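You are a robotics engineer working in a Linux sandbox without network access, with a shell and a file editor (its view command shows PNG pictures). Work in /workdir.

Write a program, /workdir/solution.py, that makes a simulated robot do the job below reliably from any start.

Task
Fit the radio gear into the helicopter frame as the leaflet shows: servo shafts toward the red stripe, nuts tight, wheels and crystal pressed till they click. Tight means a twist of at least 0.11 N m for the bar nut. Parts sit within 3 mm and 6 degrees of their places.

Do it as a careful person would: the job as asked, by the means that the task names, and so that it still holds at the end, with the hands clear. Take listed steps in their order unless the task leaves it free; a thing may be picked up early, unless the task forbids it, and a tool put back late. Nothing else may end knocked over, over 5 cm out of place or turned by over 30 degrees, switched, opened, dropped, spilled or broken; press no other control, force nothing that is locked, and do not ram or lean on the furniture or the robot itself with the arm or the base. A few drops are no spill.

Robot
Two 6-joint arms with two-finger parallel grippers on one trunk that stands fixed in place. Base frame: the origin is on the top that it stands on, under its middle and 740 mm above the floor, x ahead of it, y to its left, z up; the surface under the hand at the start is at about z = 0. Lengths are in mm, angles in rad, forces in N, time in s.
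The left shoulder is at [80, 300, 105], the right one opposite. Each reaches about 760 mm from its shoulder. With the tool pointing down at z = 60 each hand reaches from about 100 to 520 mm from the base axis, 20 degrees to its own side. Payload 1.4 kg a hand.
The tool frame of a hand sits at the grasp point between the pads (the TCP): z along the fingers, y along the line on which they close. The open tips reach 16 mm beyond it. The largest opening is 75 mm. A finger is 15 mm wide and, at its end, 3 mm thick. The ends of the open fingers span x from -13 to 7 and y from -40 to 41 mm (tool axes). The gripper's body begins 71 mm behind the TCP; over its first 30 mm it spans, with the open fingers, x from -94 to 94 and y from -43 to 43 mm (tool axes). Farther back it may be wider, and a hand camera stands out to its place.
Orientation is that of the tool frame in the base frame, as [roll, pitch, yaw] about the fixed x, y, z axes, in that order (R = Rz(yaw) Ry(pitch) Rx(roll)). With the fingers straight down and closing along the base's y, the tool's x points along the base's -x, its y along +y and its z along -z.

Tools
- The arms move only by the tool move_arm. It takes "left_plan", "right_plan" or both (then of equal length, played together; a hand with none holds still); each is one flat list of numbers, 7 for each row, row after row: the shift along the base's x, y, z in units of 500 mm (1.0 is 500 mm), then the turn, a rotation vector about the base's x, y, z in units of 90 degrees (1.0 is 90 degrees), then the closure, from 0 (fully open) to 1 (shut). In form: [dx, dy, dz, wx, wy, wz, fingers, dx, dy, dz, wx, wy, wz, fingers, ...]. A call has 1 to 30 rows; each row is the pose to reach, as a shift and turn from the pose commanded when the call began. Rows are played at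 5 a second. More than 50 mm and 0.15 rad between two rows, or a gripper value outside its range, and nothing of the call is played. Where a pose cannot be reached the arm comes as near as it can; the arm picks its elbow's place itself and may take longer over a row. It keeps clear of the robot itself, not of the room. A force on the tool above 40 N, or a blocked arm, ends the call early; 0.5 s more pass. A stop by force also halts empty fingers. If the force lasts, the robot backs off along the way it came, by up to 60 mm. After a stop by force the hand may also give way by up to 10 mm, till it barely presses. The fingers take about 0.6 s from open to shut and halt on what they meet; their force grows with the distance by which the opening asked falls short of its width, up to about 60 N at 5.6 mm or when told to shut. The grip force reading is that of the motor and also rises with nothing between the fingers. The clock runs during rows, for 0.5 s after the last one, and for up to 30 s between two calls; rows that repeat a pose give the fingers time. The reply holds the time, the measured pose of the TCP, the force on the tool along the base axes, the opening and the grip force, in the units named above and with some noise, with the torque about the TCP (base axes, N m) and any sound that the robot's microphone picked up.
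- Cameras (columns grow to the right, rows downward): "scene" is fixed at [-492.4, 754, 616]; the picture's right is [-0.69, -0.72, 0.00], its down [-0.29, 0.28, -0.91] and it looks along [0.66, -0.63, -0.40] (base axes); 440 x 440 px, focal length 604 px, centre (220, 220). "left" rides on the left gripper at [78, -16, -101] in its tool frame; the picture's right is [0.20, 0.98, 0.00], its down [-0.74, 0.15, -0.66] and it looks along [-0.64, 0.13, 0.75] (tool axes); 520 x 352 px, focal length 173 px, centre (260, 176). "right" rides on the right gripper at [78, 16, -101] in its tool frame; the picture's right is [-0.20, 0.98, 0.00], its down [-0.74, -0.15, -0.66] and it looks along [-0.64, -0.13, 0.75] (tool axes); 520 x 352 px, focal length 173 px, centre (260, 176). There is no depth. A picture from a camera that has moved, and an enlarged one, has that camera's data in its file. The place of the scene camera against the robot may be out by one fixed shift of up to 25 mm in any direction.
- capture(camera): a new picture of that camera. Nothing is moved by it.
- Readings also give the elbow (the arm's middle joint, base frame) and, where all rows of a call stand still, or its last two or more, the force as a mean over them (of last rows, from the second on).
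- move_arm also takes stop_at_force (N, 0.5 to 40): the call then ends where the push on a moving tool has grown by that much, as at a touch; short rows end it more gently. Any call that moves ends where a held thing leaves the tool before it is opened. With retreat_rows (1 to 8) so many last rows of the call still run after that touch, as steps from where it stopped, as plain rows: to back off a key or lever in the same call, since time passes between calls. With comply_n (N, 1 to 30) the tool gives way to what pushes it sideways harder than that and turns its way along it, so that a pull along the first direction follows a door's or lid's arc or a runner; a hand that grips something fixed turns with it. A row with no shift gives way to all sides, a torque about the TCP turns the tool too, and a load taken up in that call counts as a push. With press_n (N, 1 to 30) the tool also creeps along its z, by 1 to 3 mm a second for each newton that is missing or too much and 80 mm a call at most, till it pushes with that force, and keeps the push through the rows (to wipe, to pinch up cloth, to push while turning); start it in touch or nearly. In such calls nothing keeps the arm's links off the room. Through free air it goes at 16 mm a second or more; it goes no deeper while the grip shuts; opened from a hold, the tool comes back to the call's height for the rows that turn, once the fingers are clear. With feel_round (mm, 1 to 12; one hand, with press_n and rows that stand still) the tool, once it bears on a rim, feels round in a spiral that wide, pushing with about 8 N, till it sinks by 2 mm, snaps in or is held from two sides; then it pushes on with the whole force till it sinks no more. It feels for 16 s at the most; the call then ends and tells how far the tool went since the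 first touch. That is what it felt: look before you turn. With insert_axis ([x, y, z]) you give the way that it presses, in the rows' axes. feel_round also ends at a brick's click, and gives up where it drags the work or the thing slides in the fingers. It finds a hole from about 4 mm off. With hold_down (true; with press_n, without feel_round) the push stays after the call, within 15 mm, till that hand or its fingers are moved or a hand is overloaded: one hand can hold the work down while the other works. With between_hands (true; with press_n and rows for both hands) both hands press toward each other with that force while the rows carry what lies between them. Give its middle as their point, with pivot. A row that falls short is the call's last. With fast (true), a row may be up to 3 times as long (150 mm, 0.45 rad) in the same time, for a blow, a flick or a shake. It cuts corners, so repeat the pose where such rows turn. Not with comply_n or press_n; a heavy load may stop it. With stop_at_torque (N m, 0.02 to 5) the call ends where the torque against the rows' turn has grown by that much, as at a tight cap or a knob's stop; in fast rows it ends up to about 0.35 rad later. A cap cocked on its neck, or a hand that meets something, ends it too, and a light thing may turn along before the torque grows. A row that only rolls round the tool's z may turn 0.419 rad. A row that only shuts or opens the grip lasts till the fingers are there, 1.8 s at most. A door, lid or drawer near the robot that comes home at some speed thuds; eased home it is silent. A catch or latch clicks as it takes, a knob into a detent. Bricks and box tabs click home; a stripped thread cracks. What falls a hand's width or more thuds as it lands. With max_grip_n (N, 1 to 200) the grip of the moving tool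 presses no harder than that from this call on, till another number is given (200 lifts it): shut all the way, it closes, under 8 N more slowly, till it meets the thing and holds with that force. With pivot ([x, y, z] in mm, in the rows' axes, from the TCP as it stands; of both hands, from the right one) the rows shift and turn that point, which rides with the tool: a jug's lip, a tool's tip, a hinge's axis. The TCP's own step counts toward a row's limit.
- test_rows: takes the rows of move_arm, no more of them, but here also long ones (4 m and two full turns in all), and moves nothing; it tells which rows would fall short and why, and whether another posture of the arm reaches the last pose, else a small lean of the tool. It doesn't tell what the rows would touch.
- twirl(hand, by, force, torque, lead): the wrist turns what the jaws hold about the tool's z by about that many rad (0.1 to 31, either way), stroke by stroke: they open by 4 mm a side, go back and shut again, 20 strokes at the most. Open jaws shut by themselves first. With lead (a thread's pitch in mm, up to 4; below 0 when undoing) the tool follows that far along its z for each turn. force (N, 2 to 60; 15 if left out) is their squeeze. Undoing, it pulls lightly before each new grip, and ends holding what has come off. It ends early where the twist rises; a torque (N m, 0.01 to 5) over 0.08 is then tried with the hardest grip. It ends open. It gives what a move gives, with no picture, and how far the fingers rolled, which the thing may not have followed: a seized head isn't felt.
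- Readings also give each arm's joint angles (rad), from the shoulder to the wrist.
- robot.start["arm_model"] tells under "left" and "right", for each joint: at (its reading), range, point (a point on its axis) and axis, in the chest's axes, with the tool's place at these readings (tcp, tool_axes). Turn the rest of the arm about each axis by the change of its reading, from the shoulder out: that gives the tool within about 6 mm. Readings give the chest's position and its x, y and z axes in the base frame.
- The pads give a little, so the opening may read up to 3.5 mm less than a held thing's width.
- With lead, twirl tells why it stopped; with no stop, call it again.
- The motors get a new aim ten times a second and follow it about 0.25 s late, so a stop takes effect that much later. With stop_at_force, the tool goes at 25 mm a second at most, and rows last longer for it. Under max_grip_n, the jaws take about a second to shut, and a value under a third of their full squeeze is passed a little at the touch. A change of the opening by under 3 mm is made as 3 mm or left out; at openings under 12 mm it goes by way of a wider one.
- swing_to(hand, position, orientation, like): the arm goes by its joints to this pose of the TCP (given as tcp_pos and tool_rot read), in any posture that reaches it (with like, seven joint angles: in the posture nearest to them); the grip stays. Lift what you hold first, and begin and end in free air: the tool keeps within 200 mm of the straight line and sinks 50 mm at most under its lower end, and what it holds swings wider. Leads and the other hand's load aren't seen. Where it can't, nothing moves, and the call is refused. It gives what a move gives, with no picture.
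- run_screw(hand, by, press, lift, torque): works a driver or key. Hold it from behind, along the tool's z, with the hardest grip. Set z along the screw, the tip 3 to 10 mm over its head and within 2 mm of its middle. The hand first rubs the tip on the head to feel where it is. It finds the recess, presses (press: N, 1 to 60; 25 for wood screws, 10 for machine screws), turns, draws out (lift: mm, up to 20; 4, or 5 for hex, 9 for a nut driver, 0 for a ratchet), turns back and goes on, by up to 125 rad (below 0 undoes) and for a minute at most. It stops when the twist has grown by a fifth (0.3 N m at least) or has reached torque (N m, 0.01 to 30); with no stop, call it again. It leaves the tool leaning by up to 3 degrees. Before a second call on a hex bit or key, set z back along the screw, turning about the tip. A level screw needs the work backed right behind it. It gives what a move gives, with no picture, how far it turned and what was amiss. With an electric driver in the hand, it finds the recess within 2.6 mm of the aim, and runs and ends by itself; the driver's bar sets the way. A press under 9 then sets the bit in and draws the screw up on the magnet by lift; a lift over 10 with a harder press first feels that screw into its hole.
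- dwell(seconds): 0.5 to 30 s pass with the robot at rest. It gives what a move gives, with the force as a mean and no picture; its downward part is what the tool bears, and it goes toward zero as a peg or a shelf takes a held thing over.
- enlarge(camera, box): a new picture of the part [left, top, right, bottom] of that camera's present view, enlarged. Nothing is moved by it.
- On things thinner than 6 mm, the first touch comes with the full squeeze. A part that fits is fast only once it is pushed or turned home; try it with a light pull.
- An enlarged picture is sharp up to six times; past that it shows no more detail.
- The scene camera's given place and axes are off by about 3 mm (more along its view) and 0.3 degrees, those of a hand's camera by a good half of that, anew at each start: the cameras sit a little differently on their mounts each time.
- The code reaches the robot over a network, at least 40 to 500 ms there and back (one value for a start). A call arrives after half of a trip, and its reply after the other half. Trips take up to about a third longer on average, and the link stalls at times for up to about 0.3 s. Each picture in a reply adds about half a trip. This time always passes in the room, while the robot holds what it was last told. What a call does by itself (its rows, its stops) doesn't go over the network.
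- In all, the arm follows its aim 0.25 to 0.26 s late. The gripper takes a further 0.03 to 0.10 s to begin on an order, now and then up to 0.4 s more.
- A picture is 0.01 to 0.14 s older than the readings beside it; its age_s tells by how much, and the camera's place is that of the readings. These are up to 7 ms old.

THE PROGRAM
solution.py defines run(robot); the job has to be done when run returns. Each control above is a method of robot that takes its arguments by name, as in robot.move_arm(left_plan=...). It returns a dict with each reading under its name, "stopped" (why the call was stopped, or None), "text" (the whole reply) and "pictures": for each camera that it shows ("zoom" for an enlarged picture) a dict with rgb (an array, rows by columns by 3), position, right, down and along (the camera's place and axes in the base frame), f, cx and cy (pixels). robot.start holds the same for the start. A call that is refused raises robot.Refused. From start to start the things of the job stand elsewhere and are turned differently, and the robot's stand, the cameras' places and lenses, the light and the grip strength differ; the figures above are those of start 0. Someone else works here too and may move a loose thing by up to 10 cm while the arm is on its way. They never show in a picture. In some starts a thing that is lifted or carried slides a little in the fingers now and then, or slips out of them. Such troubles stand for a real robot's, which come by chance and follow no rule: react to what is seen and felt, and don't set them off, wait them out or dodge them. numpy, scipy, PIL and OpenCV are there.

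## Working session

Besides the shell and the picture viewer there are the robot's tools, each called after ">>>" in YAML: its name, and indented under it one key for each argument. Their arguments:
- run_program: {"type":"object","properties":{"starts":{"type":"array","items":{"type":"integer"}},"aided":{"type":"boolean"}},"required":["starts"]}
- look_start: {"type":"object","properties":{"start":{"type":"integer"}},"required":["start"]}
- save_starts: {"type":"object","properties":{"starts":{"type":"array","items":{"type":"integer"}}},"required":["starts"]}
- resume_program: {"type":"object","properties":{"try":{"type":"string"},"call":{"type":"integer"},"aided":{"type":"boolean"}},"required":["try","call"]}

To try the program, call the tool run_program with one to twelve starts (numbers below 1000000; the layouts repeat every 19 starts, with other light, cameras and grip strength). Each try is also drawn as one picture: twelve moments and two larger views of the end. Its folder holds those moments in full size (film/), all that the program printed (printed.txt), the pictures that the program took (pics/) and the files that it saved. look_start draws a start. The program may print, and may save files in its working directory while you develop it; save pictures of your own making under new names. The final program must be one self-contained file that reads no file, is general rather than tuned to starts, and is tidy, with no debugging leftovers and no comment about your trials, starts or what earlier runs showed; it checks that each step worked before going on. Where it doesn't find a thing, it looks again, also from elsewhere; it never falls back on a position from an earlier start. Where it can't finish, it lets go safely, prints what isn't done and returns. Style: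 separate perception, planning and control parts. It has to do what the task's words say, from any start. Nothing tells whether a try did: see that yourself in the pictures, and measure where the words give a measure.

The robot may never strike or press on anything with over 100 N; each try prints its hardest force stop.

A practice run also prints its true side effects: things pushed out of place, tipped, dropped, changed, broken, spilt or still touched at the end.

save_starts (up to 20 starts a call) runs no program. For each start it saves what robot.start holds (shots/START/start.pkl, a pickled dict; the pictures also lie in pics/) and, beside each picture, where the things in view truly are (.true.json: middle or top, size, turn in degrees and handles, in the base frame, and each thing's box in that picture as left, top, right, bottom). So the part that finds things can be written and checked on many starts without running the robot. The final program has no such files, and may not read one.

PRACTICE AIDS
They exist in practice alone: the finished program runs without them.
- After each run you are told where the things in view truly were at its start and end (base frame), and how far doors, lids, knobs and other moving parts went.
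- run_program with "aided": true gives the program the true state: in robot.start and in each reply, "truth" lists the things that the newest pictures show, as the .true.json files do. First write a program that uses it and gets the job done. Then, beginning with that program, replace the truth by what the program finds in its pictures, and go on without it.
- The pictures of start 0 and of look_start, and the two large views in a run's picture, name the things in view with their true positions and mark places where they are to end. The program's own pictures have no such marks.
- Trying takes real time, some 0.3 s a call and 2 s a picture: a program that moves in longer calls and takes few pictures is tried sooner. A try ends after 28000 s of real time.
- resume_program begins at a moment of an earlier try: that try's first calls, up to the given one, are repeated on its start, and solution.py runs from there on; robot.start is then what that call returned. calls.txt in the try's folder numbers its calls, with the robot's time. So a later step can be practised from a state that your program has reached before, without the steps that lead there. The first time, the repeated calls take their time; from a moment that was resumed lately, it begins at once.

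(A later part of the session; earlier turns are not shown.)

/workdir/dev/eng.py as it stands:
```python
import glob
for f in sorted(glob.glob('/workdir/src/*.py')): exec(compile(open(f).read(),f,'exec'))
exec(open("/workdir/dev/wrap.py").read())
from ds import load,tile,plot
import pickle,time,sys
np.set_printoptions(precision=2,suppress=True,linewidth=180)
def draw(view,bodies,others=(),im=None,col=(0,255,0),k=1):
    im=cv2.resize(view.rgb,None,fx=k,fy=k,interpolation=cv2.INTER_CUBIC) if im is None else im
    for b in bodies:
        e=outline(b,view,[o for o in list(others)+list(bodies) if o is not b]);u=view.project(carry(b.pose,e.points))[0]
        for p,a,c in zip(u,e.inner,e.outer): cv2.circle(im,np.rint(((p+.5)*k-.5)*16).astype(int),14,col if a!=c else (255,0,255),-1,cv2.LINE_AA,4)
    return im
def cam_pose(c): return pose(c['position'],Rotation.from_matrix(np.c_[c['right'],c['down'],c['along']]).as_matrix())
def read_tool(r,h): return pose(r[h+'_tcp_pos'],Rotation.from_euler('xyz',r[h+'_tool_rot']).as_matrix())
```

```bash
cd /workdir && cat src/l_job.py src/j_look.py
```

```text
# ======================================================================================
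# The job: the leaflet's steps
# ======================================================================================

ATTEMPTS = 12
TIGHT = 0.24  # N m beyond the joints' friction; the task asks for 0.11
NUT_OPENING = 30.0
FINGER_CORNER = np.array([5, 0, 16.0])


class Fitter(Handler):
    """Fills the seats one by one, makes each part fast and checks it."""

    def work(self):
        self.begin()
        for _ in range(len(SEATS) + 6):
            if not self.open_seats():
                return
            seat = self.open_seats()[0]
            self.install(seat)
            if all(later.kind is not seat.kind for later in self.open_seats()):
                self.review(seat.kind)

    def open_seats(self):
        filled = [part.seat for part in self.scene.parts] if self.scene else []
        return [seat for seat in SEATS if seat not in filled]

    def loose(self, kind):
        return [part for part in self.scene.of_kind(kind) if part.seat is None]

    def install(self, seat):
        shunned, troubled = [], False
        for _ in range(ATTEMPTS):
            try:
                if troubled:
                    self.recover()
                troubled = False
                self.find_lost(seat)
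                if not self.occupant(seat):
                    self.supply(seat, shunned)
                part = self.occupant(seat)
                if part and self.secure(part, seat):
                    part.seat = seat
                    return
            except Setback:
                troubled = True
        raise Setback(f"a {seat.kind.name} could not be fitted")

    def occupant(self, seat):
        return next((part for part in self.loose(seat.kind) if seat.holds(part.pose, seat.proud)), None)

    def supply(self, seat, shunned):
        """Make the best carry toward a seat; a part that lies on the frame goes first."""
        parts = self.loose(seat.kind)
        parts = [part for part in parts if on_frame(part)] or parts
        options = [(part, self.plan(part, seat, shunned)) for part in parts]
        options = [option for option in options if option[1]]
        if not options:
            return self.seek(seat.kind)
        part, transfer = min(options, key=lambda option: option[1].cost)
        shunned.append((transfer.hand, transfer.start @ transfer.grasp.tool))
        self.deliver(part, seat, transfer)

    def recover(self):
        """After a setback: get the hands empty and up, and find the frame anew if it has moved."""
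        for arm in self.arms.values():
            arm.anchor()
            if arm.held:
                self.unload(arm)
            if self.space(arm).headroom(arm.tool, arm.opening) < 40:
                arm.relax(arm.opening + 10)
                arm.straight(hovering(arm.tool, 40))
        if self.misgauged > 1:
            self.misgauged = 0
            for arm in self.arms.values():
                arm.calibration.sightings.clear()
                self.find_frame(arm)
                self.gauge(arm)

    def unload(self, arm):
        """Put aside what a hand still holds, or note that it has slipped out."""
        part = arm.held
        arm.set_opening(0)
        part.pose = arm.tool @ arm.grip
        if arm.opening > 3:
            arm.straight(shifted(arm.tool, np.clip(20 - self.space(arm).headroom(arm.tool, arm.opening, arm.load), 1, 40) * Z), 5)
            station = TransferPlanner(part, *self.surroundings(part)).anywhere(arm.hand, arm.grip, arm.opening)
            if station is not None:
                self.travel(arm, arm.posture_for(shifted(station, HOVER * Z) @ inverse(arm.grip)))
                return self.set_down(arm, station)
            self.set_down(arm, self.scene.relief(part).settle(part.shape, part.pose))
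        else:
            arm.held = None
            self.lose(part)

    def find_lost(self, seat):
        """Look for parts that have slipped or been moved: in the seat, and round where they were."""
        while self.lost:
            part = self.lost.pop()
            last = part.middle
            if norm((last - seat.pose[:3, 3])[:2]) < 15:
                part.pose = shifted(seat.pose, seat.proud * Z)
                if self.inspect(part).support > 0.7 and seat.holds(part.pose, seat.proud):
                    self.scene.parts.append(part)
                    continue
            self.seek(part.kind, last)

    def inspect(self, part, prior=None):
        """Go and measure a part on the frame with one camera."""
        arm = self.busy_arm()
        top = part.middle * [1, 1, 0] + carry(part.pose, part.shape.corners)[:, 2].max() * Z
        if not self.viewpoint(arm, top, (170, 240), (42, 62), lambda choices: 0):
            raise Setback("there is no place to look from")
        return self.measure(part, [arm], prior)

    def review(self, kind):
        """Before the next step, see that what is not yet held down is still in its place."""
        names = {"servo": ["servo"], "bar": ["bar"], "crystal": list(POCKETS)}.get(kind.name, [])
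        for part in [part for part in self.scene.parts if part.kind.name in names]:
            seat, before = part.seat, part.pose
            for _ in range(3):
                part.pose = before
                seen = self.inspect(part).support > 0.55
                if seen and seat.holds(part.pose):
                    break
            else:
                part.seat = None
                if not seen:
                    self.lose(part)

    def secure(self, part, seat):
        """Make a part that sits in its place fast; gives whether it is."""
        if part.shape is NUT:
            self.screw_down(part, seat)
        elif part.kind.clicks and not part.fast:
            self.push_home(part)
        else:
            return seat.holds(part.pose)
        self.inspect(part, stiffness([0.2, 0.2, 2], 0.01))
        return part.fast and seat.holds(part.pose)

    def take_stance(self, part, point, pinch, opening, least_lean=0):
        """Bring a hand over a point of a part; gives the arm and the run of poses that it has there."""
        hand, tools = stances(*self.surroundings(part), point, pinch, opening, least_lean)
        if len(tools) < 2:
            raise Setback("there is no room for the hand")
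        arm = self.arms[hand]
        self.travel(arm, arm.posture_for(tools[len(tools) // 2]) - 0.06 * SHOULDER_JOINT, NUT_OPENING)
        arm.anchor()
        self.gauged_view(arm, point, 55)
        return arm, tools

    def push_home(self, part):
        """Press on a part's top with the shut fingers."""
        arm, tools = self.take_stance(part, carry(part.pose, part.shape.high * Z), FINGER_CORNER, 0, 10)
        tool = tools[len(tools) // 2]
        arm.set_opening(0)
        arm.reach(shifted(tool, 4 * Z), tolerance(1.2, 2, 3, 10), FINGER_CORNER)
        arm.clicked = False
        arm.stroke(1 - arm.miss(tool, FINGER_CORNER)[2])
        arm.press(FINGER_CORNER)
        part.fast = True
        arm.straight(hovering(arm.tool))
        arm.set_opening(FULL_OPENING)

    def screw_down(self, nut, seat):
        """Run a nut down its stud in a light grip, then tighten it in a hard one."""
        axis = seat.pose[:3, 3]
        arm, tools = self.take_stance(nut, axis + 7 * Z, PAD, NUT_OPENING)
        middle = len(tools) // 2
        lead = THREAD_PITCH * norm(step_between(tools[0], tools[1])[3:]) * (len(tools) - 1) / (2 * np.pi)
        height = max(nut.pose[2, 3] - axis[2], 0)
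        arm.reach(shifted(tools[middle], height * Z), tolerance(2, 1.5, 2, 5))
        arm.sweep(shifted(tools[middle::-1], height * Z))
        friction = np.array([twist for _, twist in self.felt_turn(arm, shifted(tools, height * Z), axis)])
        friction = np.polyval(np.polyfit(range(len(friction)), friction, 2), range(len(friction)))
        reached = len(tools) - 1
        for height in np.arange(height, -2.5, -lead):
            stroke = shifted(tools, max(height, 0) * Z)
            arm.sweep(stroke[reached::-1])
            arm.anchor()
            arm.reach(stroke[0], tolerance(3, 2.2, 2, 5), tries=2)
            arm.relax(0, max_grip_n=14 if height > 0.8 + lead else 60)
            if height > 0.8 + lead:
                arm.sweep(stroke, push=1.0)
            else:
                for (reached, twist), idle in zip(self.felt_turn(arm, stroke, axis), friction):
                    nut.fast = twist - idle > TIGHT
                    if nut.fast:
                        break
            arm.relax(NUT_OPENING)
            arm.anchor()
            nut.pose = shifted(seat.pose, max(height - lead, 0) * Z)
            if nut.fast:
                break
        arm.follow(np.array([arm.joints, arm.joints - 0.08 * SHOULDER_JOINT]), 10)

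    def felt_turn(self, arm, tools, axis):
        """Turn a little at a time; yields how far the turn has got and the twist that is read there."""
        for index in range(2, len(tools), 2):
            arm.sweep(tools[index - 2:index + 1])
            first = arm.twist(axis)
            arm.wait()
            yield index, (first + arm.twist(axis)) / 2

    def stand_back(self):
        """Let go of anything held and bring both hands clear."""
        for step in (self.recover, *(partial(self.rest, arm) for arm in self.arms.values())):
            try:
                step()
            except Setback as setback:
                print(f"While standing back: {setback}.")


def run(robot):
    fitter = Fitter(robot)
    try:
        fitter.work()
    except Setback as setback:
        print(f"Stopped: {setback}.")
    fitter.stand_back()
    names = [seat.kind.name for seat in fitter.open_seats()]
    print("Not fitted: " + ", ".join(names) + "." if names else "All parts are fitted.")
# ======================================================================================
# The job: looking round
# ======================================================================================

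TILES = ([0, 0, 268, 181], [252, 0, 520, 181])
SEARCH_POINTS = BENCH[8::14, 16::14].reshape(-1, 3) + MAT_TOP * Z


def resting_posture(hand):
    heading = turn(25 * DEG * side(hand) * Z) @ turn(-35 * DEG * Y) @ DOWN
    return joints_for(hand, pose([255, 395 * side(hand), 220], heading))


class Surveyor:
    """Moves the arms through free air and keeps the scene up to date with their cameras."""

    def __init__(self, robot):
        self.arms = {hand: Arm(robot, hand) for hand in HANDS}
        self.scene = None
        self.lost = []
        self.misgauged = 0
        self.reach = max(arm.tool[0, 3] for arm in self.arms.values()) + 85

    def space(self, arm, without=None):
        idle = self.arms[other(arm.hand)]
        resting = idle.calibration.tool(resting_posture(idle.hand))[:3, 3]
        if self.scene is None:
            unknown = Shape([block(2000, 2000, (0, Scene.LEVELS[-1]), "wood"),
                             block((self.reach, 1000), 2000, (0, 500), "wood")])
            relief = Relief([Body(shape, arm.calibration.base) for shape in (unknown, TRUNK)])
            return Space(relief, relief.heights, resting)
        return Space(self.scene.relief(without or arm.held), self.scene.clutter(), resting)

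    def travel(self, arm, joints, opening=None):
        """Bring an arm to a posture by a clear way, with the other arm at rest."""
        self.rest(self.arms[other(arm.hand)])
        self.cross(arm, joints, opening)

    def rest(self, arm):
        if np.abs(arm.joints - resting_posture(arm.hand)).max() > 0.25:
            self.cross(arm, resting_posture(arm.hand))

    def busy_arm(self):
        return max(self.arms.values(), key=lambda arm: norm(arm.joints - resting_posture(arm.hand)))

    def cross(self, arm, joints, opening=None):
        widest = max(arm.opening, opening or 0)
        arm.local_error[:] = 0
        arm.follow(plan_path(arm.calibration, self.space(arm), arm.joints, joints, widest, arm.load), opening=opening)

    def view(self, arm, box=None):
        return self.placed(arm.picture(box), arm)

    def placed(self, view, arm):
        """An arm's view, with its camera and the robot's bodies put where they are now believed to be."""
        idle = self.arms[other(arm.hand)]
        view.camera = arm.camera
        view.blockers = [arm.fingers, *arm.bodies()[:3], *idle.bodies(), Body(HAND_BODY, idle.tool), idle.fingers,
                         Body(TRUNK, arm.calibration.base)]
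        if arm.held:
            arm.held.pose = arm.tool @ arm.grip
        return view

    def close_view(self, arm, point, radius):
        across = COMPASS @ swing(Z, point - arm.camera[:3, 3]).T
        return self.view(arm, arm.box_round(point + radius * across))

    def viewpoint(self, arm, targets, distances, elevations, cost):
        """Go to the best posture for a look at one of the targets; cost rates the choices."""
        choices = Viewpoints(arm.calibration, targets, distances, elevations)
        if not len(choices.joints):
            return False
        effort = np.abs(choices.joints - arm.joints).max(1) / 3 + strain(choices.joints)
        bodies = [b for b in self.scene.bodies() if norm(carry(b.pose, b.shape.middle) - targets).min() > 15] if self.scene else []
        joints = choices.best(effort + cost(choices), self.space(arm), FULL_OPENING, arm.load, bodies)
        if joints is not None:
            self.travel(arm, joints, FULL_OPENING)
        return joints is not None

    def begin(self):
        """Raise the hands, find the frame, gauge both arms on it and take stock of the bench."""
        for arm in self.arms.values():
            arm.calibration.base = pose(-400 * X)
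            raised = nudged(arm.tool, np.array([-50, 0, 80, 0, -25 * DEG, 0]))
            arm.follow(np.linspace(arm.joints, arm.calibration.joints(raised), 5))
        for arm in self.arms.values():
            self.cross(arm, resting_posture(arm.hand))
            arm.anchor()
        for arm in self.arms.values():
            self.find_frame(arm)
            self.gauge(arm)
        self.search(np.full(len(SEARCH_POINTS), 2.0), lambda: False, 10)

    def find_frame(self, arm):
        """Look ahead for the frame and put the arm's base in the frame's axes."""
        calibration = arm.calibration
        for attempt in range(8):
            ahead = carry(calibration.base, [380, 130 * (attempt % 3 - 1) * (attempt > 0) + 60, 30])
            self.viewpoint(arm, FRAME.middle if self.scene else ahead, (260, 380), (45, 70), lambda choices: 0)
            wide = self.view(arm)
            arm.mat_colour = wide.mat_colour = mat_colour_in(wide.rgb[:wide.size[1] // 2])
            spread = [35, 35, 0] if self.scene else [130, 320, 0]
            centre = np.zeros(3) if self.scene else carry(calibration.base, [420, 50, 0])
            guesses = pose(centre + RANDOM.uniform(-1, 1, (700, 3)) * spread, turn(RANDOM.normal(0, 0.2, (700, 1)) * Z))
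            rough = find_frame([wide], guesses, np.array([25, 25, 8]), np.array([0.05, 0.05, 0.15]))
            near = self.view(arm, arm.box_round(carry(rough.pose, FRAME.corners * 1.15)))
            fit = find_frame([near], np.tile(rough.pose, (100, 1, 1)), np.full(3, 12), np.full(3, 0.05))
            if fit.support > 0.72 and fit.count > 250:
                self.enter_world(arm, fit)
                return
        raise Setback("the helicopter frame was not found")

    def enter_world(self, arm, fit):
        camera = arm.camera
        level = pose(fit.pose[:3, 3] * [1, 1, 0], turn(turn_of(fit.pose) * Z))
        arm.calibration.base = inverse(level) @ arm.calibration.base
        arm.calibration.add_frame(arm.read, arm.aim - arm.read, camera, fit)
        if self.scene is None:
            base = self.arms[other(arm.hand)].calibration.base = arm.calibration.base
            self.scene = Scene([Body(TRUNK, base)] + [each.bodies()[0] for each in self.arms.values()])

    def gauge(self, arm, wanted=5):
        """Calibrate an arm by looking at the frame and its own fingers in unlike postures."""
        calibration = arm.calibration

        def sameness(choices):
            seen = np.array([joints for joints, *_ in calibration.sightings])
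            return -2 * norm((choices.joints[:, None] - seen) * [1, 1.5, 1, 1.5, 1.5, 0.7]).min(1)

        for _ in range(2 * wanted):
            self.viewpoint(arm, [[0, y, DECK + 5] for y in (-70, 0, 70)], (170, 260), (52, 75), sameness)
            view = self.view(arm, arm.box_round(FRAME.corners))
            doubt = 1 / len(calibration.sightings)
            fit = fit_frame([view], np.eye(4), [], 3, stiffness(8, 0.04))
            if fit.support < 0.8:
                fit = find_frame([view], np.tile(np.eye(4), (150, 1, 1)), np.full(3, 25 * doubt), np.full(3, 0.08 * doubt))
            if fit.support > 0.72 and fit.count > 250:
                calibration.add_frame(arm.read, arm.aim - arm.read, view.camera, fit)
            if len(calibration.finger_fits) < 3:
                self.gauge_fingers(arm)
            if len(calibration.sightings) >= wanted:
                return self.gauge_colour(arm)
        raise Setback(f"the {arm.hand} arm could not be calibrated")

    def gauge_fingers(self, arm):
        tips = finger_points(round(arm.opening))
        view = arm.picture(arm.box_round(carry(arm.tool, tips[tips[:, 2] > -30] * 1.1)))
        view.camera = arm.calibration.mount
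        fit = fit_edges(hand_shape(arm.opening), np.eye(4), [view], [], stiffness(1.5, 0.003), 1.5, pivot=view.eye)
        if fit.support > 0.6:
            arm.calibration.add_fingers(inverse(fit.pose) @ view.camera, fit.information)

    def gauge_colour(self, arm):
        view = self.view(arm)
        pixels = np.mgrid[2:view.size[0]:6, 2:view.size[1]:6].reshape(2, -1).T
        on_mat = cast(self.scene.fixtures + view.blockers, view.eye, view.eye + view.rays(pixels))[1] == MATERIAL["mat"]
        if on_mat.sum() > 50:
            arm.mat_colour = np.median(colour_features(cv2.blur(view.rgb, (5, 5))[tuple(pixels[on_mat].T[::-1])]), 0)

    def search(self, interest, done, looks):
        """Scan the bench, the most interesting points first, till done() or nothing is left."""
        interest = interest * (self.scene.ground.under(SEARCH_POINTS) < 100)
        for _ in range(looks):
            wanted = np.maximum(interest, 0) ** 2
            shares = {hand: wanted * (self.nearer_hand(SEARCH_POINTS) == hand) for hand in HANDS}
            busy = self.busy_arm().hand
            arm = self.arms[max(HANDS, key=lambda hand: shares[hand].sum() * (3 if hand == busy else 1))]
            if done() or wanted.sum() < 4:
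                return
            share = shares[arm.hand]
            targets = SEARCH_POINTS[RANDOM.choice(len(share), 100, p=share / share.sum())]

            def missed(choices):
                seen = in_plain_view(choices.cameras, SEARCH_POINTS) @ wanted
                return -4 * seen / (seen.max() + 1e-9)

            if self.viewpoint(arm, targets, (230, 340), (50, 72), missed):
                view = self.scan(arm)
                tops = SEARCH_POINTS + self.scene.ground.under(SEARCH_POINTS)[:, None] * Z
                free = cast(self.scene.fixtures + view.blockers, view.eye, tops)[0] > 1
                interest = interest - free * in_plain_view(view.camera, SEARCH_POINTS)

    def lose(self, part):
        self.scene.parts = self.scene.others(part)
        self.lost.append(part)

    def seek(self, kind, near=None):
        """Search for one more part of a kind: round a point, or else everywhere."""
        known = self.scene.of_kind(kind)

        def found():
            return any(part not in known for part in self.scene.of_kind(kind))

        if near is None:
            self.search(np.full(len(SEARCH_POINTS), 2.0), found, 12)
        else:
            self.search(4 * np.exp(-(norm((SEARCH_POINTS - near)[:, :2]) / 130) ** 2), found, 5)

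    def nearer_hand(self, points):
        away = [norm(points - carry(self.arms[hand].calibration.base, shoulder(hand))) for hand in HANDS]
        return np.array(HANDS)[np.argmin(away, 0)]

    def scan(self, arm):
        """Forget the loose parts that are gone from the camera's view, and take in new ones."""
        scene = self.scene
        for box in TILES:
            view = self.view(arm, box)
            finder = scene.finder([view])
            gone = [part for part in scene.others(arm.held) if part.seat is None and finder.evidence[0].lacks(part)]
            if gone:
                scene.parts = [part for part in scene.parts if part not in gone]
                finder = scene.finder([view])
            evidence, known = finder.evidence[0], len(scene.parts)
            for kind in scene.missing():
                for _, spot in sorted(evidence.spots(kind, scene.ground), key=lambda s: -s[0])[:3 * kind.count + 1]:
                    if kind in scene.missing() and cast(scene.parts[known:], view.eye, spot[None])[2][0] < 0:
                        self.examine(arm, kind, spot, finder)
            scene.carve(Evidence(view, scene.bodies()) if len(scene.parts) > known else evidence)
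        return view

    def examine(self, arm, kind, spot, finder):
        """Look closely at a spot if a part may be there, and add the part if it is."""
        sight = finder.views[0].eye - spot
        spot = finder.glimpse(kind, spot) if norm(sight) < 480 and unit(sight)[2] > 0.55 else None
        if spot is None:
            return
        view = self.close_view(arm, spot, 1.3 * kind.shape.radius + 8)
        sighting = self.scene.finder([view]).locate(kind, spot)
        if sighting and sighting.sure:
            self.scene.parts.append(Part(kind.shape, sighting.pose, kind))
```

```bash
cd /workdir && cat src/i_control.py; cat dev/w3.py
```

```text
# ======================================================================================
# Control: the soft joints and the cameras
# ======================================================================================

class Setback(Exception):
    """A step did not go as planned."""


SAG = np.array([0, -0.55, -0.55, -2, -4, 0]) * 1e-3
FRICTION = np.array([6.5, 3, 5, 12, 13, 12]) * 1e-3
FRICTION_PER_TORQUE = np.array([0, 2.2, 2.2, 5, 6, 0]) * 1e-3
RUN_UP = 0.025
LANDING_WAYS = np.array([1, 1, -1, 1, 1, 1])
CREEP_PULLS = 0.8 * np.array([[1, 0, 0, 0, 0, 0], [0, 0, 1, 1, 0, 0]])
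PRESS_FORCES = (5, 10, 15, 20, 25, 29, 33)
CREEP_TIME = np.array([42, 110, 55, 140, 350, 260.])


def resting_lag(hand, joints, ways):
    """How far each joint comes to rest behind its aim, by the way (-1 to 1) that it was pulled."""
    torque = weight_torque(hand, joints)
    return SAG * torque + ways * (FRICTION + FRICTION_PER_TORQUE * np.abs(torque))


def picture_pose(picture):
    axes = np.transpose([picture["right"], picture["down"], picture["along"]])
    return pose(picture["position"], turn(turn_of(axes)))


class Arm:
    """One arm.  Its aim is what the motors are told; its joints are where it truly is."""

    def __init__(self, robot, hand):
        self.robot, self.hand = robot, hand
        self.reply = robot.dwell(seconds=0.5)
        self.lens = robot.capture(camera=hand)["pictures"][hand]
        self.calibration = Calibration(hand, inverse(self.read_pose) @ picture_pose(self.lens))
        self.trim = np.zeros(6)
        self.read = joints_for(hand, self.read_pose)
        self.aim = self.read.copy()
        self.local_error = np.zeros(6)
        self.asked_opening = FULL_OPENING
        self.held, self.grip = None, None
        self.mat_colour = PLAIN_MAT
        self.clicked = False

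    def reading(self, name):
        return np.asarray(self.reply[f"{self.hand}_{name}"], float)

    @property
    def read_pose(self):
        return pose(self.reading("tcp_pos"), Rotation.from_euler("xyz", self.reading("tool_rot")).as_matrix())

    @property
    def opening(self):
        return float(self.reading("width"))

    @property
    def joints(self):
        return self.read + self.correction(self.read, self.aim - self.read)

    @property
    def tool(self):
        return self.calibration.tool(self.joints)

    @property
    def camera(self):
        return self.tool @ self.calibration.mount

    @property
    def fingers(self):
        return Body(hand_shape(round(2 * self.opening) / 2), self.tool)

    @property
    def load(self):
        """Points of the held part in the tool's axes, as a list of none or one array."""
        return [carry(self.grip, self.held.shape.skin[0][:50])] if self.held else []

    def bodies(self):
        base = self.calibration.base
        return [Body(body.shape, base @ body.pose) for body in arm_bodies(self.hand, self.joints)]

    def correction(self, joints, lag):
        return self.calibration.correction(self.calibration.terms(joints, lag)) + self.local_error

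    def aim_for(self, joints, ways):
        """The aim that brings the joints to rest here when they come moving in these ways."""
        lag = resting_lag(self.hand, joints, ways)
        return joints + lag - self.correction(joints, lag)

    def call(self, control, **arguments):
        try:
            return getattr(self.robot, control)(**arguments)
        except self.robot.Refused as refusal:
            raise Setback(str(refusal)) from refusal

    def note(self, reply):
        """Take in the readings after a move."""
        self.reply = reply
        self.read = joints_for(self.hand, self.read_pose, stretch=True)
        self.clicked |= bool(re.search("heard:.*(snap|click)", reply["text"]))
        if reply["stopped"]:
            self.aim = self.read.copy()
            raise Setback(reply["stopped"])

    def wait(self, seconds=0.5):
        self.note(self.call("dwell", seconds=seconds))

    def play(self, aims, opening=None, **options):
        """Send these aims as rows, with more rows between those that lie too far apart."""
        aims = np.vstack([self.aim, aims])
        steps = step_between(tool_pose(self.hand, aims[:-1]), tool_pose(self.hand, aims[1:]))
        counts = np.maximum(norm(steps[:, :3]) / 46, norm(steps[:, 3:]) / 0.14).astype(int) + 2
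        aims = np.vstack([np.linspace(a, b, count)[1:] for a, b, count in zip(aims, aims[1:], counts)])
        openings = np.broadcast_to(self.asked_opening if opening is None else opening, len(aims))
        for first in range(0, len(aims), 30):
            part = np.asarray(aims[first:first + 30])
            steps = step_between(tool_pose(self.hand, self.aim), tool_pose(self.hand, part))
            closure = np.clip(1 - openings[first:first + 30] / FULL_OPENING, 0, 1)
            rows = np.c_[steps[:, :3] / 500, steps[:, 3:] / (90 * DEG), closure]
            reply = self.call("move_arm", **{f"{self.hand}_plan": rows.ravel().tolist()}, **options)
            self.aim, self.asked_opening = part[-1], openings[-1]
            self.note(reply)

    def anchor(self, pull=0.0):
        """Aim the motors outright at where the joints are, since errors add up from call to call."""
        aim = self.aim_for(self.joints, pull)
        tool = tool_pose(self.hand, aim)
        try:
            reply = self.call("swing_to", hand=self.hand, position=tool[:3, 3].tolist(),
                              orientation=Rotation.from_matrix(tool[:3, :3]).as_euler("xyz").tolist())
        except Setback:
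            self.play([aim], comply_n=30)
        else:
            self.aim = aim
            self.note(reply)

    def follow(self, path, pace=40.0, opening=None, **options):
        """Run along a path of postures by up to pace mm a row, easing in and out."""
        tools = tool_pose(self.hand, path)
        steps = step_between(tools[:-1], tools[1:])
        length = np.r_[0, np.cumsum(np.maximum(norm(steps[:, :3]) / pace, norm(steps[:, 3:]) / 0.12) + 1e-6)]
        count = int(np.ceil(length[-1] + 2.5))
        speed = np.minimum(np.minimum(np.arange(1, count + 1) / 3, np.arange(count, 0, -1) / 4), 1)
        marks = np.cumsum(speed) / speed.sum() * length[-1]
        postures = np.transpose([np.interp(marks, length, column) for column in path.T])
        ways, aims = np.zeros(6), []
        for before, posture in zip([path[0], *postures], postures):
            ways = np.clip(ways + (posture - before) / 0.008, -1, 1)
            aims.append(self.aim_for(posture, ways))
        self.play([*aims, aims[-1]], opening, **options)

    def miss(self, goal, point):
        """The step from the tool to a goal, taken at a point that rides with the tool."""
        return step_between(self.tool @ pose(point), goal @ pose(point))

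    def posture_for(self, tool):
        joints = self.calibration.joints(tool)
        if not (np.minimum(joints - JOINT_LOW, JOINT_HIGH - joints) > -0.02).all():
            raise Setback("the place is out of reach")
        return joints

    def glide(self, target, pace=10.0):
        """Bring the joints exactly to a nearby posture.

        A stuck joint cannot make a small step, so it backs off first and takes a run-up.
        The joints that have far to go set off when those have landed, and the shoulder comes down last.
        """
        start = self.joints
        rows = []
        if target[1] - start[1] < RUN_UP and self.tool[2, 3] - self.calibration.tool(target)[2, 3] < 12:
            start[1] = target[1] - 1.5 * RUN_UP
            rows.append(self.aim_for(start, -SHOULDER_JOINT))
        far = np.abs(target - start) > 0.8 * RUN_UP
        ways = np.where(far, np.sign(target - start), LANDING_WAYS)
        end = self.aim_for(target, ways) + ways * self.trim
        waiting = self.aim_for(start, -SHOULDER_JOINT * len(rows))
        back = np.where(far, waiting, self.aim_for(target - ways * RUN_UP, -ways))
        ready = np.where(far, self.aim_for(start, ways), end)
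        step = step_between(*tool_pose(self.hand, [start, target]))
        count = int(max(norm(step[:3]) / pace, norm(step[3:]) / 0.07)) + 4
        self.play([*rows, back, *np.linspace(back, ready, 8), *np.linspace(ready, end, count)[1:], end], comply_n=30)
        self.trim += 0.3 * np.clip(ways * (target - self.joints), -0.006, 0.006) - 0.05 * self.trim

    def reach(self, goal, allowed, point=TIP, tries=4):
        """Bring the tool to a goal in free air, to within the allowed shift and turn."""
        for _ in range(tries):
            if (np.abs(self.miss(goal, point)) < allowed).all():
                return True
            self.glide(self.posture_for(goal))
        return (np.abs(self.miss(goal, point)) < allowed).all()

    def creep(self, shift, point):
        """Ease a point of the tool sideways, by pulling on the joints too gently to break them loose."""
        band = resting_lag(self.hand, self.read, 1) - resting_lag(self.hand, self.read, 0)
        motion = self.calibration.jacobian(self.joints, carry(self.tool, point))[:3]
        times = np.linalg.solve(motion @ np.vstack([CREEP_PULLS * band / CREEP_TIME, SHOULDER_JOINT]).T, shift)[:2]
        longest = max(np.abs(times).max(), 2.0)
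        self.anchor(times / longest @ CREEP_PULLS)
        self.wait(min(longest, 20) - 1)
        self.anchor()

    def stroke(self, depth):
        """Lower the tool by the shoulder alone, so that the other joints keep their places."""
        start = self.joints
        end = start + self.shoulder_turn(depth)
        rows = np.linspace(self.aim_for(start, np.sign(end - start)), self.aim_for(end, np.sign(end - start)), 4)
        self.play(rows, comply_n=30)

    def shoulder_turn(self, depth):
        return SHOULDER_JOINT * -depth / self.calibration.jacobian(self.joints, self.tool[:3, 3])[2, 1]

    def effort(self, force, point, joints=None):
        """What must be added to the aim for a force (N) at a point of the tool."""
        joints = self.joints if joints is None else joints
        place = carry(self.calibration.tool(joints), point)
        return force @ self.calibration.jacobian(joints, place)[:3] / 1000 / JOINT_STIFFNESS

    def press(self, point):
        """Push down with a point of the tool, harder and harder till something clicks."""
        for force in PRESS_FORCES:
            done = self.clicked
            aim = self.aim_for(self.joints, SHOULDER_JOINT) + self.effort(-force * Z, point)
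            self.play([*np.linspace(self.aim, aim, 5)[1:], aim, aim])
            if done:
                break
        self.play(np.linspace(self.aim, self.aim_for(self.joints, 0), 5)[1:])

    def sweep(self, tools, push=0.0):
        """Run through closely spaced poses, leading each joint by its friction and pushing down a little."""
        path = np.array([self.posture_for(tool) for tool in tools])
        ways = np.tanh(np.gradient(path, axis=0) / 0.002)
        self.play([self.aim_for(joints, way) + self.effort(-push * Z, TIP, joints) for joints, way in zip(path, ways)])

    def twist(self, axis_point):
        """The torque (N m) that the readings show against a clockwise turn about an upright axis."""
        lever = (self.tool[:3, 3] - axis_point) @ self.calibration.base[:3, :3] / 1000
        return (self.reading("moment") + np.cross(lever, self.reading("wrist_force")))[2]

    def straight(self, goal, pace=10.0, **options):
        """Move the tool along a straight line."""
        start = self.tool
        path = self.calibration.joints(nudged(start, np.linspace(0, step_between(start, goal), 6)))
        self.follow(np.vstack([self.joints, path[np.isfinite(path).all(1)]]), pace, **options)

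    def relax(self, opening=None, **options):
        """Let the motors stop pulling, so that the joints neither creep nor press."""
        self.play([self.aim_for(self.joints, 0)], opening, comply_n=30, **options)

    def set_opening(self, opening, **options):
        self.play([self.aim], opening, **options)

    def picture(self, box=None):
        """A view from the hand's camera: all of it, or a box of it enlarged."""
        if box is None:
            picture = self.call("capture", camera=self.hand)["pictures"][self.hand]
        else:
            picture = self.call("enlarge", camera=self.hand, box=[int(v) for v in box])["pictures"]["zoom"]
        self.read = joints_for(self.hand, self.calibration.reading_at(picture_pose(picture), self.read_pose), stretch=True)
        return View(picture, self.camera, self.mat_colour)

    def box_round(self, points, least=87):
        """The box of the camera's view that holds these points."""
        lens = View(self.lens, self.camera, self.mat_colour)
        pixels = np.clip(lens.project(points)[0], 0, lens.size)
        size = np.rint(lens.size * np.clip(((np.ptp(pixels, 0) + 4) / lens.size).max(), least / lens.size[0], 1))
        corner = np.clip(np.rint((pixels.min(0) + pixels.max(0) - size) / 2), 0, lens.size - size)
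        return [*corner, *(corner + size)]


from eng import *
o=sum([pickle.load(open(f,'rb')) for f in glob.glob('../runs/031*/tr.pkl')],[])
def pts(hand,q):
    T,P,_=chain(hand,q)
    d={'up.5':(P[:,1]+P[:,2])/2,'elb':P[:,2],'f.33':P[:,2]*.67+P[:,3]*.33,'f.67':P[:,2]*.33+P[:,3]*.67,'j4':P[:,3],'j5':P[:,4]}
    for n,v in dict(mot=(-44,0,-115),palm=(-44,0,-72),rearL=(-80,25,-72),rearR=(-80,-25,-72),frL=(-10,25,-72),frR=(-10,-25,-72),cam=(80,0,-110),fin=(-15,0,-30),tip=(0,0,0)).items(): d[n]=carry(T,np.array(v,float))
    return {k:v*[1,side(hand),1] for k,v in d.items()},P*[1,side(hand),1]
def seg(p,a,b):
    a=np.asarray(a,float);b=np.asarray(b,float);t=np.clip(((p-a)*(b-a)).sum(-1)/((b-a)**2).sum(-1),0,1);return norm(p-a-t[:,None]*(b-a))
def feats(hand,q):
    d,P=pts(hand,q);F={}
    for k,p in d.items():
        F[k,'col']=seg(p,(0,0,0),(0,0,700));F[k,'pl']=seg(p,(0,0,0),(0,0,40));F[k,'oth']=seg(p,(60,-300,0),(60,-300,105))
        if k not in('up.5','elb','f.33'): F[k,'own']=seg(p,(60,300,0),(60,300,105));F[k,'plate']=seg(p,(60,220,0),(60,380,0));F[k,'oplate']=seg(p,(60,-220,0),(60,-380,0));F[k,'upper']=seg(p,P[:,1],P[:,1]*.4+P[:,2]*.6)
    return F
free=[];hit=[];Q=[]
for hand,path,oq,t in o:
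    m=re.search(r'\(row (\d+): ([^;]*)',t);n=int(m[1])-1 if m else 30
    F=feats(hand,path);K=list(F);A=np.array([F[k] for k in K]).T
    free+=list(A[4:n])
    if m and 'body' in m[2] and n>5: hit.append(A[n]);Q.append((hand,path[n]))
free=np.array(free);hit=np.array(hit);print(len(free),len(hit))
thr=np.percentile(free,0.03,axis=0)+8;left=np.ones(len(hit),bool)
while True:
    c=(hit[left]<thr).sum(0);k=c.argmax()
    if c[k]<1: break
    print(K[k],round(thr[k]-8),c[k]);left&=hit[:,k]>=thr[k]
print(left.sum())
for i in np.flatnonzero(left)[:30]:
    h,q=Q[i];d,_=pts(h,q[None]);k=np.argsort(hit[i]-thr)[:2];print(q*[side(h),1,1,1,1,1],d['tip'][0].round(),d['j5'][0].round(),[(K[j],round((hit[i]-thr)[j])) for j in k])
```

```bash
cd /workdir && cat src/d_fit.py
```

```text
# ======================================================================================
# Perception: pictures and colours
# ======================================================================================

GAMMA = 2.2
BLOOM = 0.17  # pixels by which a bright area spreads into a dark one
COLOUR_BINS = (38, 81, 81)
NEUTRAL_BIN = np.array([28, 40, 40], np.float32)
PLAIN_MAT = np.array([5.25, -0.03, -0.02], np.float32)
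FINE_HUE = 0.05  # hues nearer to the mat's than this are binned finely


@lru_cache
def colour_table():
    """For each material and colour bin, how well (0 to 1) the colour suits the material."""
    light, *hues = [(np.arange(n) - middle) / 10 for n, middle in zip(COLOUR_BINS, NEUTRAL_BIN)]
    axes = [light] + [FINE_HUE * np.sinh(hue) for hue in hues]
    density = np.zeros((len(COLOURS),) + COLOUR_BINS, np.float32)
    for row, blobs in zip(density, COLOURS.values()):
        for mean, spread in blobs:
            a, b, c = [(((axis - m) / s) ** 2).astype(np.float32) for axis, m, s in zip(axes, mean, spread)]
            row += (1 + (a[:, None, None] + b[:, None] + c) / 6) ** -4 / np.prod(spread) ** 0.5
    density = density.reshape(len(COLOURS), -1)
    return density / (0.7 * density + 0.3 * density.sum(0) + 0.02)


class View:
    """A picture with the place of its camera and the bodies that may hide things in it."""

    def __init__(self, picture, camera, mat_colour):
        self.rgb = np.ascontiguousarray(picture["rgb"], np.uint8)
        self.f = picture["f"]
        self.centre = np.array([picture["cx"], picture["cy"]]) - 0.5
        self.size = np.array(self.rgb.shape[1::-1])
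        self.camera = camera
        self.mat_colour = mat_colour
        self.blockers = []

    @property
    def eye(self):
        return self.camera[:3, 3]

    def project(self, points):
        """Pixels and depths of points."""
        local = (points - self.eye) @ self.camera[:3, :3]
        depth = np.maximum(local[..., 2], 1e-3)
        return local[..., :2] / depth[..., None] * self.f + self.centre, depth

    def shows(self, pixels, margin=0):
        return ((pixels >= margin) & (pixels <= self.size - 1 - margin)).all(-1)

    def rays(self, pixels):
        flat = (np.asarray(pixels, float) - self.centre) / self.f
        return flat @ self.camera[:3, :2].T + self.camera[:3, 2]

    def on_level(self, pixels, height):
        rays = self.rays(pixels)
        return self.eye + rays * (height - self.eye[2]) / np.minimum(rays[..., 2:], -1e-6)

    def sample(self, pixels, blur=0):
        """The light (0 to 1) at an (n, m, 2) array of pixels, from the picture smoothed blur times."""
        return cv2.remap(self.pyramid[blur], (pixels / 2 ** max(blur - 1, 0)).astype(np.float32), None,
                         cv2.INTER_LINEAR, borderMode=cv2.BORDER_REPLICATE) / np.float32(65535)

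    @cached_property
    def pyramid(self):
        light = ((np.arange(256) / 255) ** GAMMA * 65535).astype(np.uint16)[self.rgb]
        levels = [cv2.GaussianBlur(light, (0, 0), 0.7), cv2.GaussianBlur(light, (0, 0), 1.3)]
        for _ in range(2):
            levels.append(cv2.pyrDown(levels[-1]))
        return levels

    def bins(self, features):
        burnt = np.clip((features[..., :1] - 5.52) / 0.06, 0, 1)
        relative = features - self.mat_colour - burnt * (PLAIN_MAT - self.mat_colour)
        relative[..., 1:] = np.arcsinh(relative[..., 1:] / FINE_HUE)
        index = np.rint(10 * relative + NEUTRAL_BIN).astype(np.int32)
        return np.ravel_multi_index(np.moveaxis(index, -1, 0), COLOUR_BINS, mode="clip").astype(np.int32)

    @cached_property
    def binned(self):
        return self.bins(colour_features(cv2.GaussianBlur(self.rgb, (0, 0), 0.7)))

    def suits(self, *materials):
        """A picture of how well each pixel suits one of the materials."""
        return np.max([colour_table()[MATERIAL[m]][self.binned] for m in materials], 0)


def colour_features(rgb):
    logs = np.log(np.asarray(rgb, np.float32) + 12)
    return logs @ np.array([[0.3, 1, 0], [0.5, -1, 1], [0.2, 0, -1]], np.float32)


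def cast(bodies, eye, targets, skip=None):
    """Cast rays from the eye through the targets.

    Gives where each first meets a body (1 at its target), the material there (-1 for none)
    and the body's index.  skip names, for each ray, a solid of the first body to pass through.
    """
    rays = targets - eye
    nearest, material, which = np.zeros(len(rays)), np.full(len(rays), -1), np.full(len(rays), -1)
    if not len(rays):
        return nearest, material, which
    axis = unit(unit(rays).mean(0))
    spread = np.arccos(np.clip((unit(rays) @ axis).min(), -1, 1))
    for index, body in enumerate(bodies):
        shape, axes = body.shape, body.pose[:3, :3]
        origin = (eye - body.pose[:3, 3]) @ axes
        offsets = shape.centres - origin
        away = np.sqrt((offsets ** 2).sum(1))
        off_axis = np.arccos(np.clip(offsets @ (axis @ axes) / away, -1, 1))
        near = (away < shape.radii) | (off_axis < spread + np.arcsin(np.minimum(shape.radii / away, 1)))
        if not near.any():
            continue
        local = (rays @ axes).T.astype(np.float32)
        for k in np.flatnonzero(near):
            planes = shape.solids[k].planes
            outside = planes[:, :3] @ origin + planes[:, 3] + 1e-7
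            if outside.max() < 0:
                continue
            closeness = (planes[:, :3] / -outside[:, None]).astype(np.float32) @ local
            entry = closeness[outside > 0].min(0)
            hit = (entry > closeness[outside < 0].max(0)) & (entry > nearest)
            if index == 0 and skip is not None:
                hit &= skip != k
            nearest[hit], material[hit], which[hit] = entry[hit], shape.materials[k], index
    return 1 / np.maximum(nearest, 1e-6), material, which


# ======================================================================================
# Perception: fitting a shape to pictures
# ======================================================================================

@dataclass
class Outline:
    """The edges of a shape that a view shows, in the shape's own axes."""
    points: np.ndarray
    tangents: np.ndarray
    outward: np.ndarray
    inner: np.ndarray
    outer: np.ndarray


def outline(body, view, others):
    """Sample the visible edges of a body, with the materials to be expected on either side."""
    shape, edges = body.shape, body.shape.edges
    point, tangent, first, second = (edges[:, k:k + 3] for k in (0, 3, 6, 9))
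    radius, owner = edges[:, 12:13], edges[:, 13].astype(int)
    sight = unit(carry(inverse(body.pose), view.eye) - point)
    facing = np.stack([(first * sight).sum(1), (second * sight).sum(1)])
    flank, printed = ~first.any(1), shape.printed[owner]
    across = unit(np.cross(tangent, sight))
    crease = (facing.min(0) > 0.12) & ~printed
    leading = np.where((facing[0] > facing[1])[:, None] | printed[:, None], second, first)
    across *= np.where(flank, 1, np.sign((across * leading).sum(1)))[:, None]
    bulge = np.where(crease[:, None], unit(first + second), across)
    seen = point + radius * (bulge - first - second)
    sharp = np.where(flank[:, None], seen, point)
    keep = np.where(printed, facing[0] > 0.15, flank | (facing.max(0) > 0.12))
    keep &= np.abs((tangent * sight).sum(1)) < 0.95
    keep &= view.shows(view.project(carry(body.pose, seen))[0], 3)
    keep = np.flatnonzero(keep)
    targets = carry(body.pose, sharp[keep] + 0.15 * across[keep])
    reach, behind, _ = cast([body, *others, *view.blockers], view.eye, targets, owner[keep])
    gap = (reach - 1) * norm(targets - view.eye)
    inner = shape.materials[owner[keep]]
    fold = crease[keep] & (gap > 0.6)
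    outer = np.where(fold, inner, behind)
    shown = (gap > -0.6) & (fold | (outer != inner) | (gap > 3)) & ~(fold & (inner == MATERIAL["black"]))
    keep = keep[shown]
    return Outline(seen[keep], tangent[keep], across[keep], inner[shown], outer[shown])


def measure_edges(edges, frame, view, slack):
    """Search across each edge for the colour step that belongs to it, within slack (mm).

    Gives the offsets in pixels, their weights, the strength (0 to 1) of the step found at
    the edge itself, and each offset's derivative by a shift of the edge.
    """
    points = carry(frame, edges.points)
    pixels, depth = view.project(points)
    along = unit(view.project(points + edges.tangents @ frame[:3, :3].T)[0] - pixels)
    outward = view.project(points + edges.outward @ frame[:3, :3].T)[0] - pixels
    normal = along[:, ::-1] * [1, -1]
    normal *= np.sign((normal * outward).sum(1))[:, None]
    sigma = max(slack * view.f / np.median(depth), 1.2)
    level = int(np.clip(np.round(np.log2(sigma / 2.5)), 0, 3))
    stride = 2.0 ** level
    half = int(np.ceil(2.2 * sigma / stride)) + 3
    offsets = np.arange(-half, half + 1) * stride
    light = view.sample(pixels[:, None] + offsets[:, None] * normal[:, None], level)
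    colours = 255 * light ** np.float32(1 / GAMMA)
    features = colour_features(colours)
    change = (colours[:, 3:-1] - colours[:, 1:-3]) / (colours[:, 4:] + colours[:, :-4] + 30)
    change = change @ np.array([[0.6, 2.5, 0], [1, -2.5, 2.5], [0.4, 0, -2.5]], np.float32)
    step = np.sqrt((change ** 2).sum(-1))
    bins, table = view.bins(features), colour_table()
    inner = table[edges.inner[:, None], bins]
    outer = np.where(edges.outer[:, None] < 0, 1 - inner, table[edges.outer[:, None], bins])
    agree = np.where((edges.inner == edges.outer)[:, None], inner[:, :-4] * inner[:, 4:] - 0.7,
                     0.65 * (inner[:, :-4] - inner[:, 4:]) + 0.35 * (outer[:, 4:] - outer[:, :-4]))
    strength = step ** 2 / (step ** 2 + 0.1 ** 2) * np.clip(0.45 + 0.75 * agree, 0.03, 1)
    sharp = np.sqrt(((light[:, 3:-1] - light[:, 1:-3]) ** 2).sum(-1))
    left, middle, right = sharp[:, :-2], sharp[:, 1:-1], sharp[:, 2:]
    peak = (middle >= left) & (middle > right)
    place = offsets[3:-3] + stride * 0.5 * (right - left) / np.maximum(2 * middle - left - right, 1e-7) * peak
    place += BLOOM * np.tanh(features[:, 5:-1, 0] - features[:, 1:-5, 0])
    strength = strength[:, 1:-1] * peak
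    near = np.exp(-0.5 * (place / sigma) ** 2)
    vote = strength ** 2 * near
    total = vote.sum(1) + 1e-9
    found = (vote * place).sum(1) / total
    doubt = (vote * (place - found[:, None]) ** 2).sum(1) / total
    weight = total / (total + 0.06) / (doubt + (0.45 * sigma) ** 2)
    flat = (pixels - view.centre) / view.f
    slope = np.c_[normal, -(normal * flat).sum(1)] @ view.camera[:3, :3].T * (view.f / depth)[:, None]
    return found, weight, (strength * near).max(1), slope


@dataclass
class Fit:
    """A fitted pose, the share of its edges that the pictures confirm, and its certainty."""
    pose: np.ndarray
    support: float
    count: int
    information: np.ndarray


def stiffness(shift, twist, axes=np.eye(3)):
    """The weight of a prior with these spreads along and about the given axes."""
    weights = 1 / np.concatenate([np.broadcast_to(shift, 3), np.broadcast_to(twist, 3)]) ** 2
    both = np.kron(np.eye(2), axes[:3, :3])
    return both @ np.diag(weights) @ both.T


def loosened(information, shift, twist):
    """A fit's certainty with some more doubt added."""
    return np.linalg.inv(np.linalg.inv(information + 1e-6 * np.eye(6)) + np.linalg.inv(stiffness(shift, twist)))


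def fit_edges(shape, start, views, others, prior, slack=2.0, anchor=None, pivot=None):
    """Refine a pose until the shape's edges lie on those in the views.

    The prior holds the pivot (a point of the shape) near where it is in the anchor pose.
    """
    pivot = pose(shape.middle if pivot is None else pivot)
    anchor = (start if anchor is None else anchor) @ pivot
    at, back = start @ pivot, inverse(pivot)
    slacks = [s for s in slack * 0.7 ** np.arange(12) if s > 0.25] + [0.2] * 3
    traced_at = None
    for slack in slacks:
        frame = at @ back
        if traced_at is None or (np.abs(step_between(traced_at, at)) > [1.5] * 3 + [0.06] * 3).any():
            outlines, traced_at = [outline(Body(shape, frame), v, others) for v in views], at
        information, pull, strengths, trust = np.zeros((6, 6)), np.zeros(6), [], []
        for edges, view in zip(outlines, views):
            if len(edges.points) > 3:
                found, weight, strength, slope = measure_edges(edges, frame, view, slack)
                rows = np.c_[slope, np.cross(carry(frame, edges.points) - at[:3, 3], slope)]
                weight *= min(0.5, 60 / len(weight))
                information += rows.T @ (rows * weight[:, None])
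                pull += rows.T @ (found * weight)
                alike = edges.inner == edges.outer
                faint = alike & (edges.inner == MATERIAL["black"])
                strengths += list(np.minimum(strength / np.where(alike, 0.3, 0.55), 1)[~faint])
                trust += list(shape.trust[edges.inner[~faint]])
        if not strengths:
            return Fit(frame, 0.0, 0, information)
        at = nudged(at, np.linalg.solve(information + prior, pull + prior @ step_between(at, anchor)))
    return Fit(at @ back, np.average(strengths, weights=trust), len(strengths), information)
```

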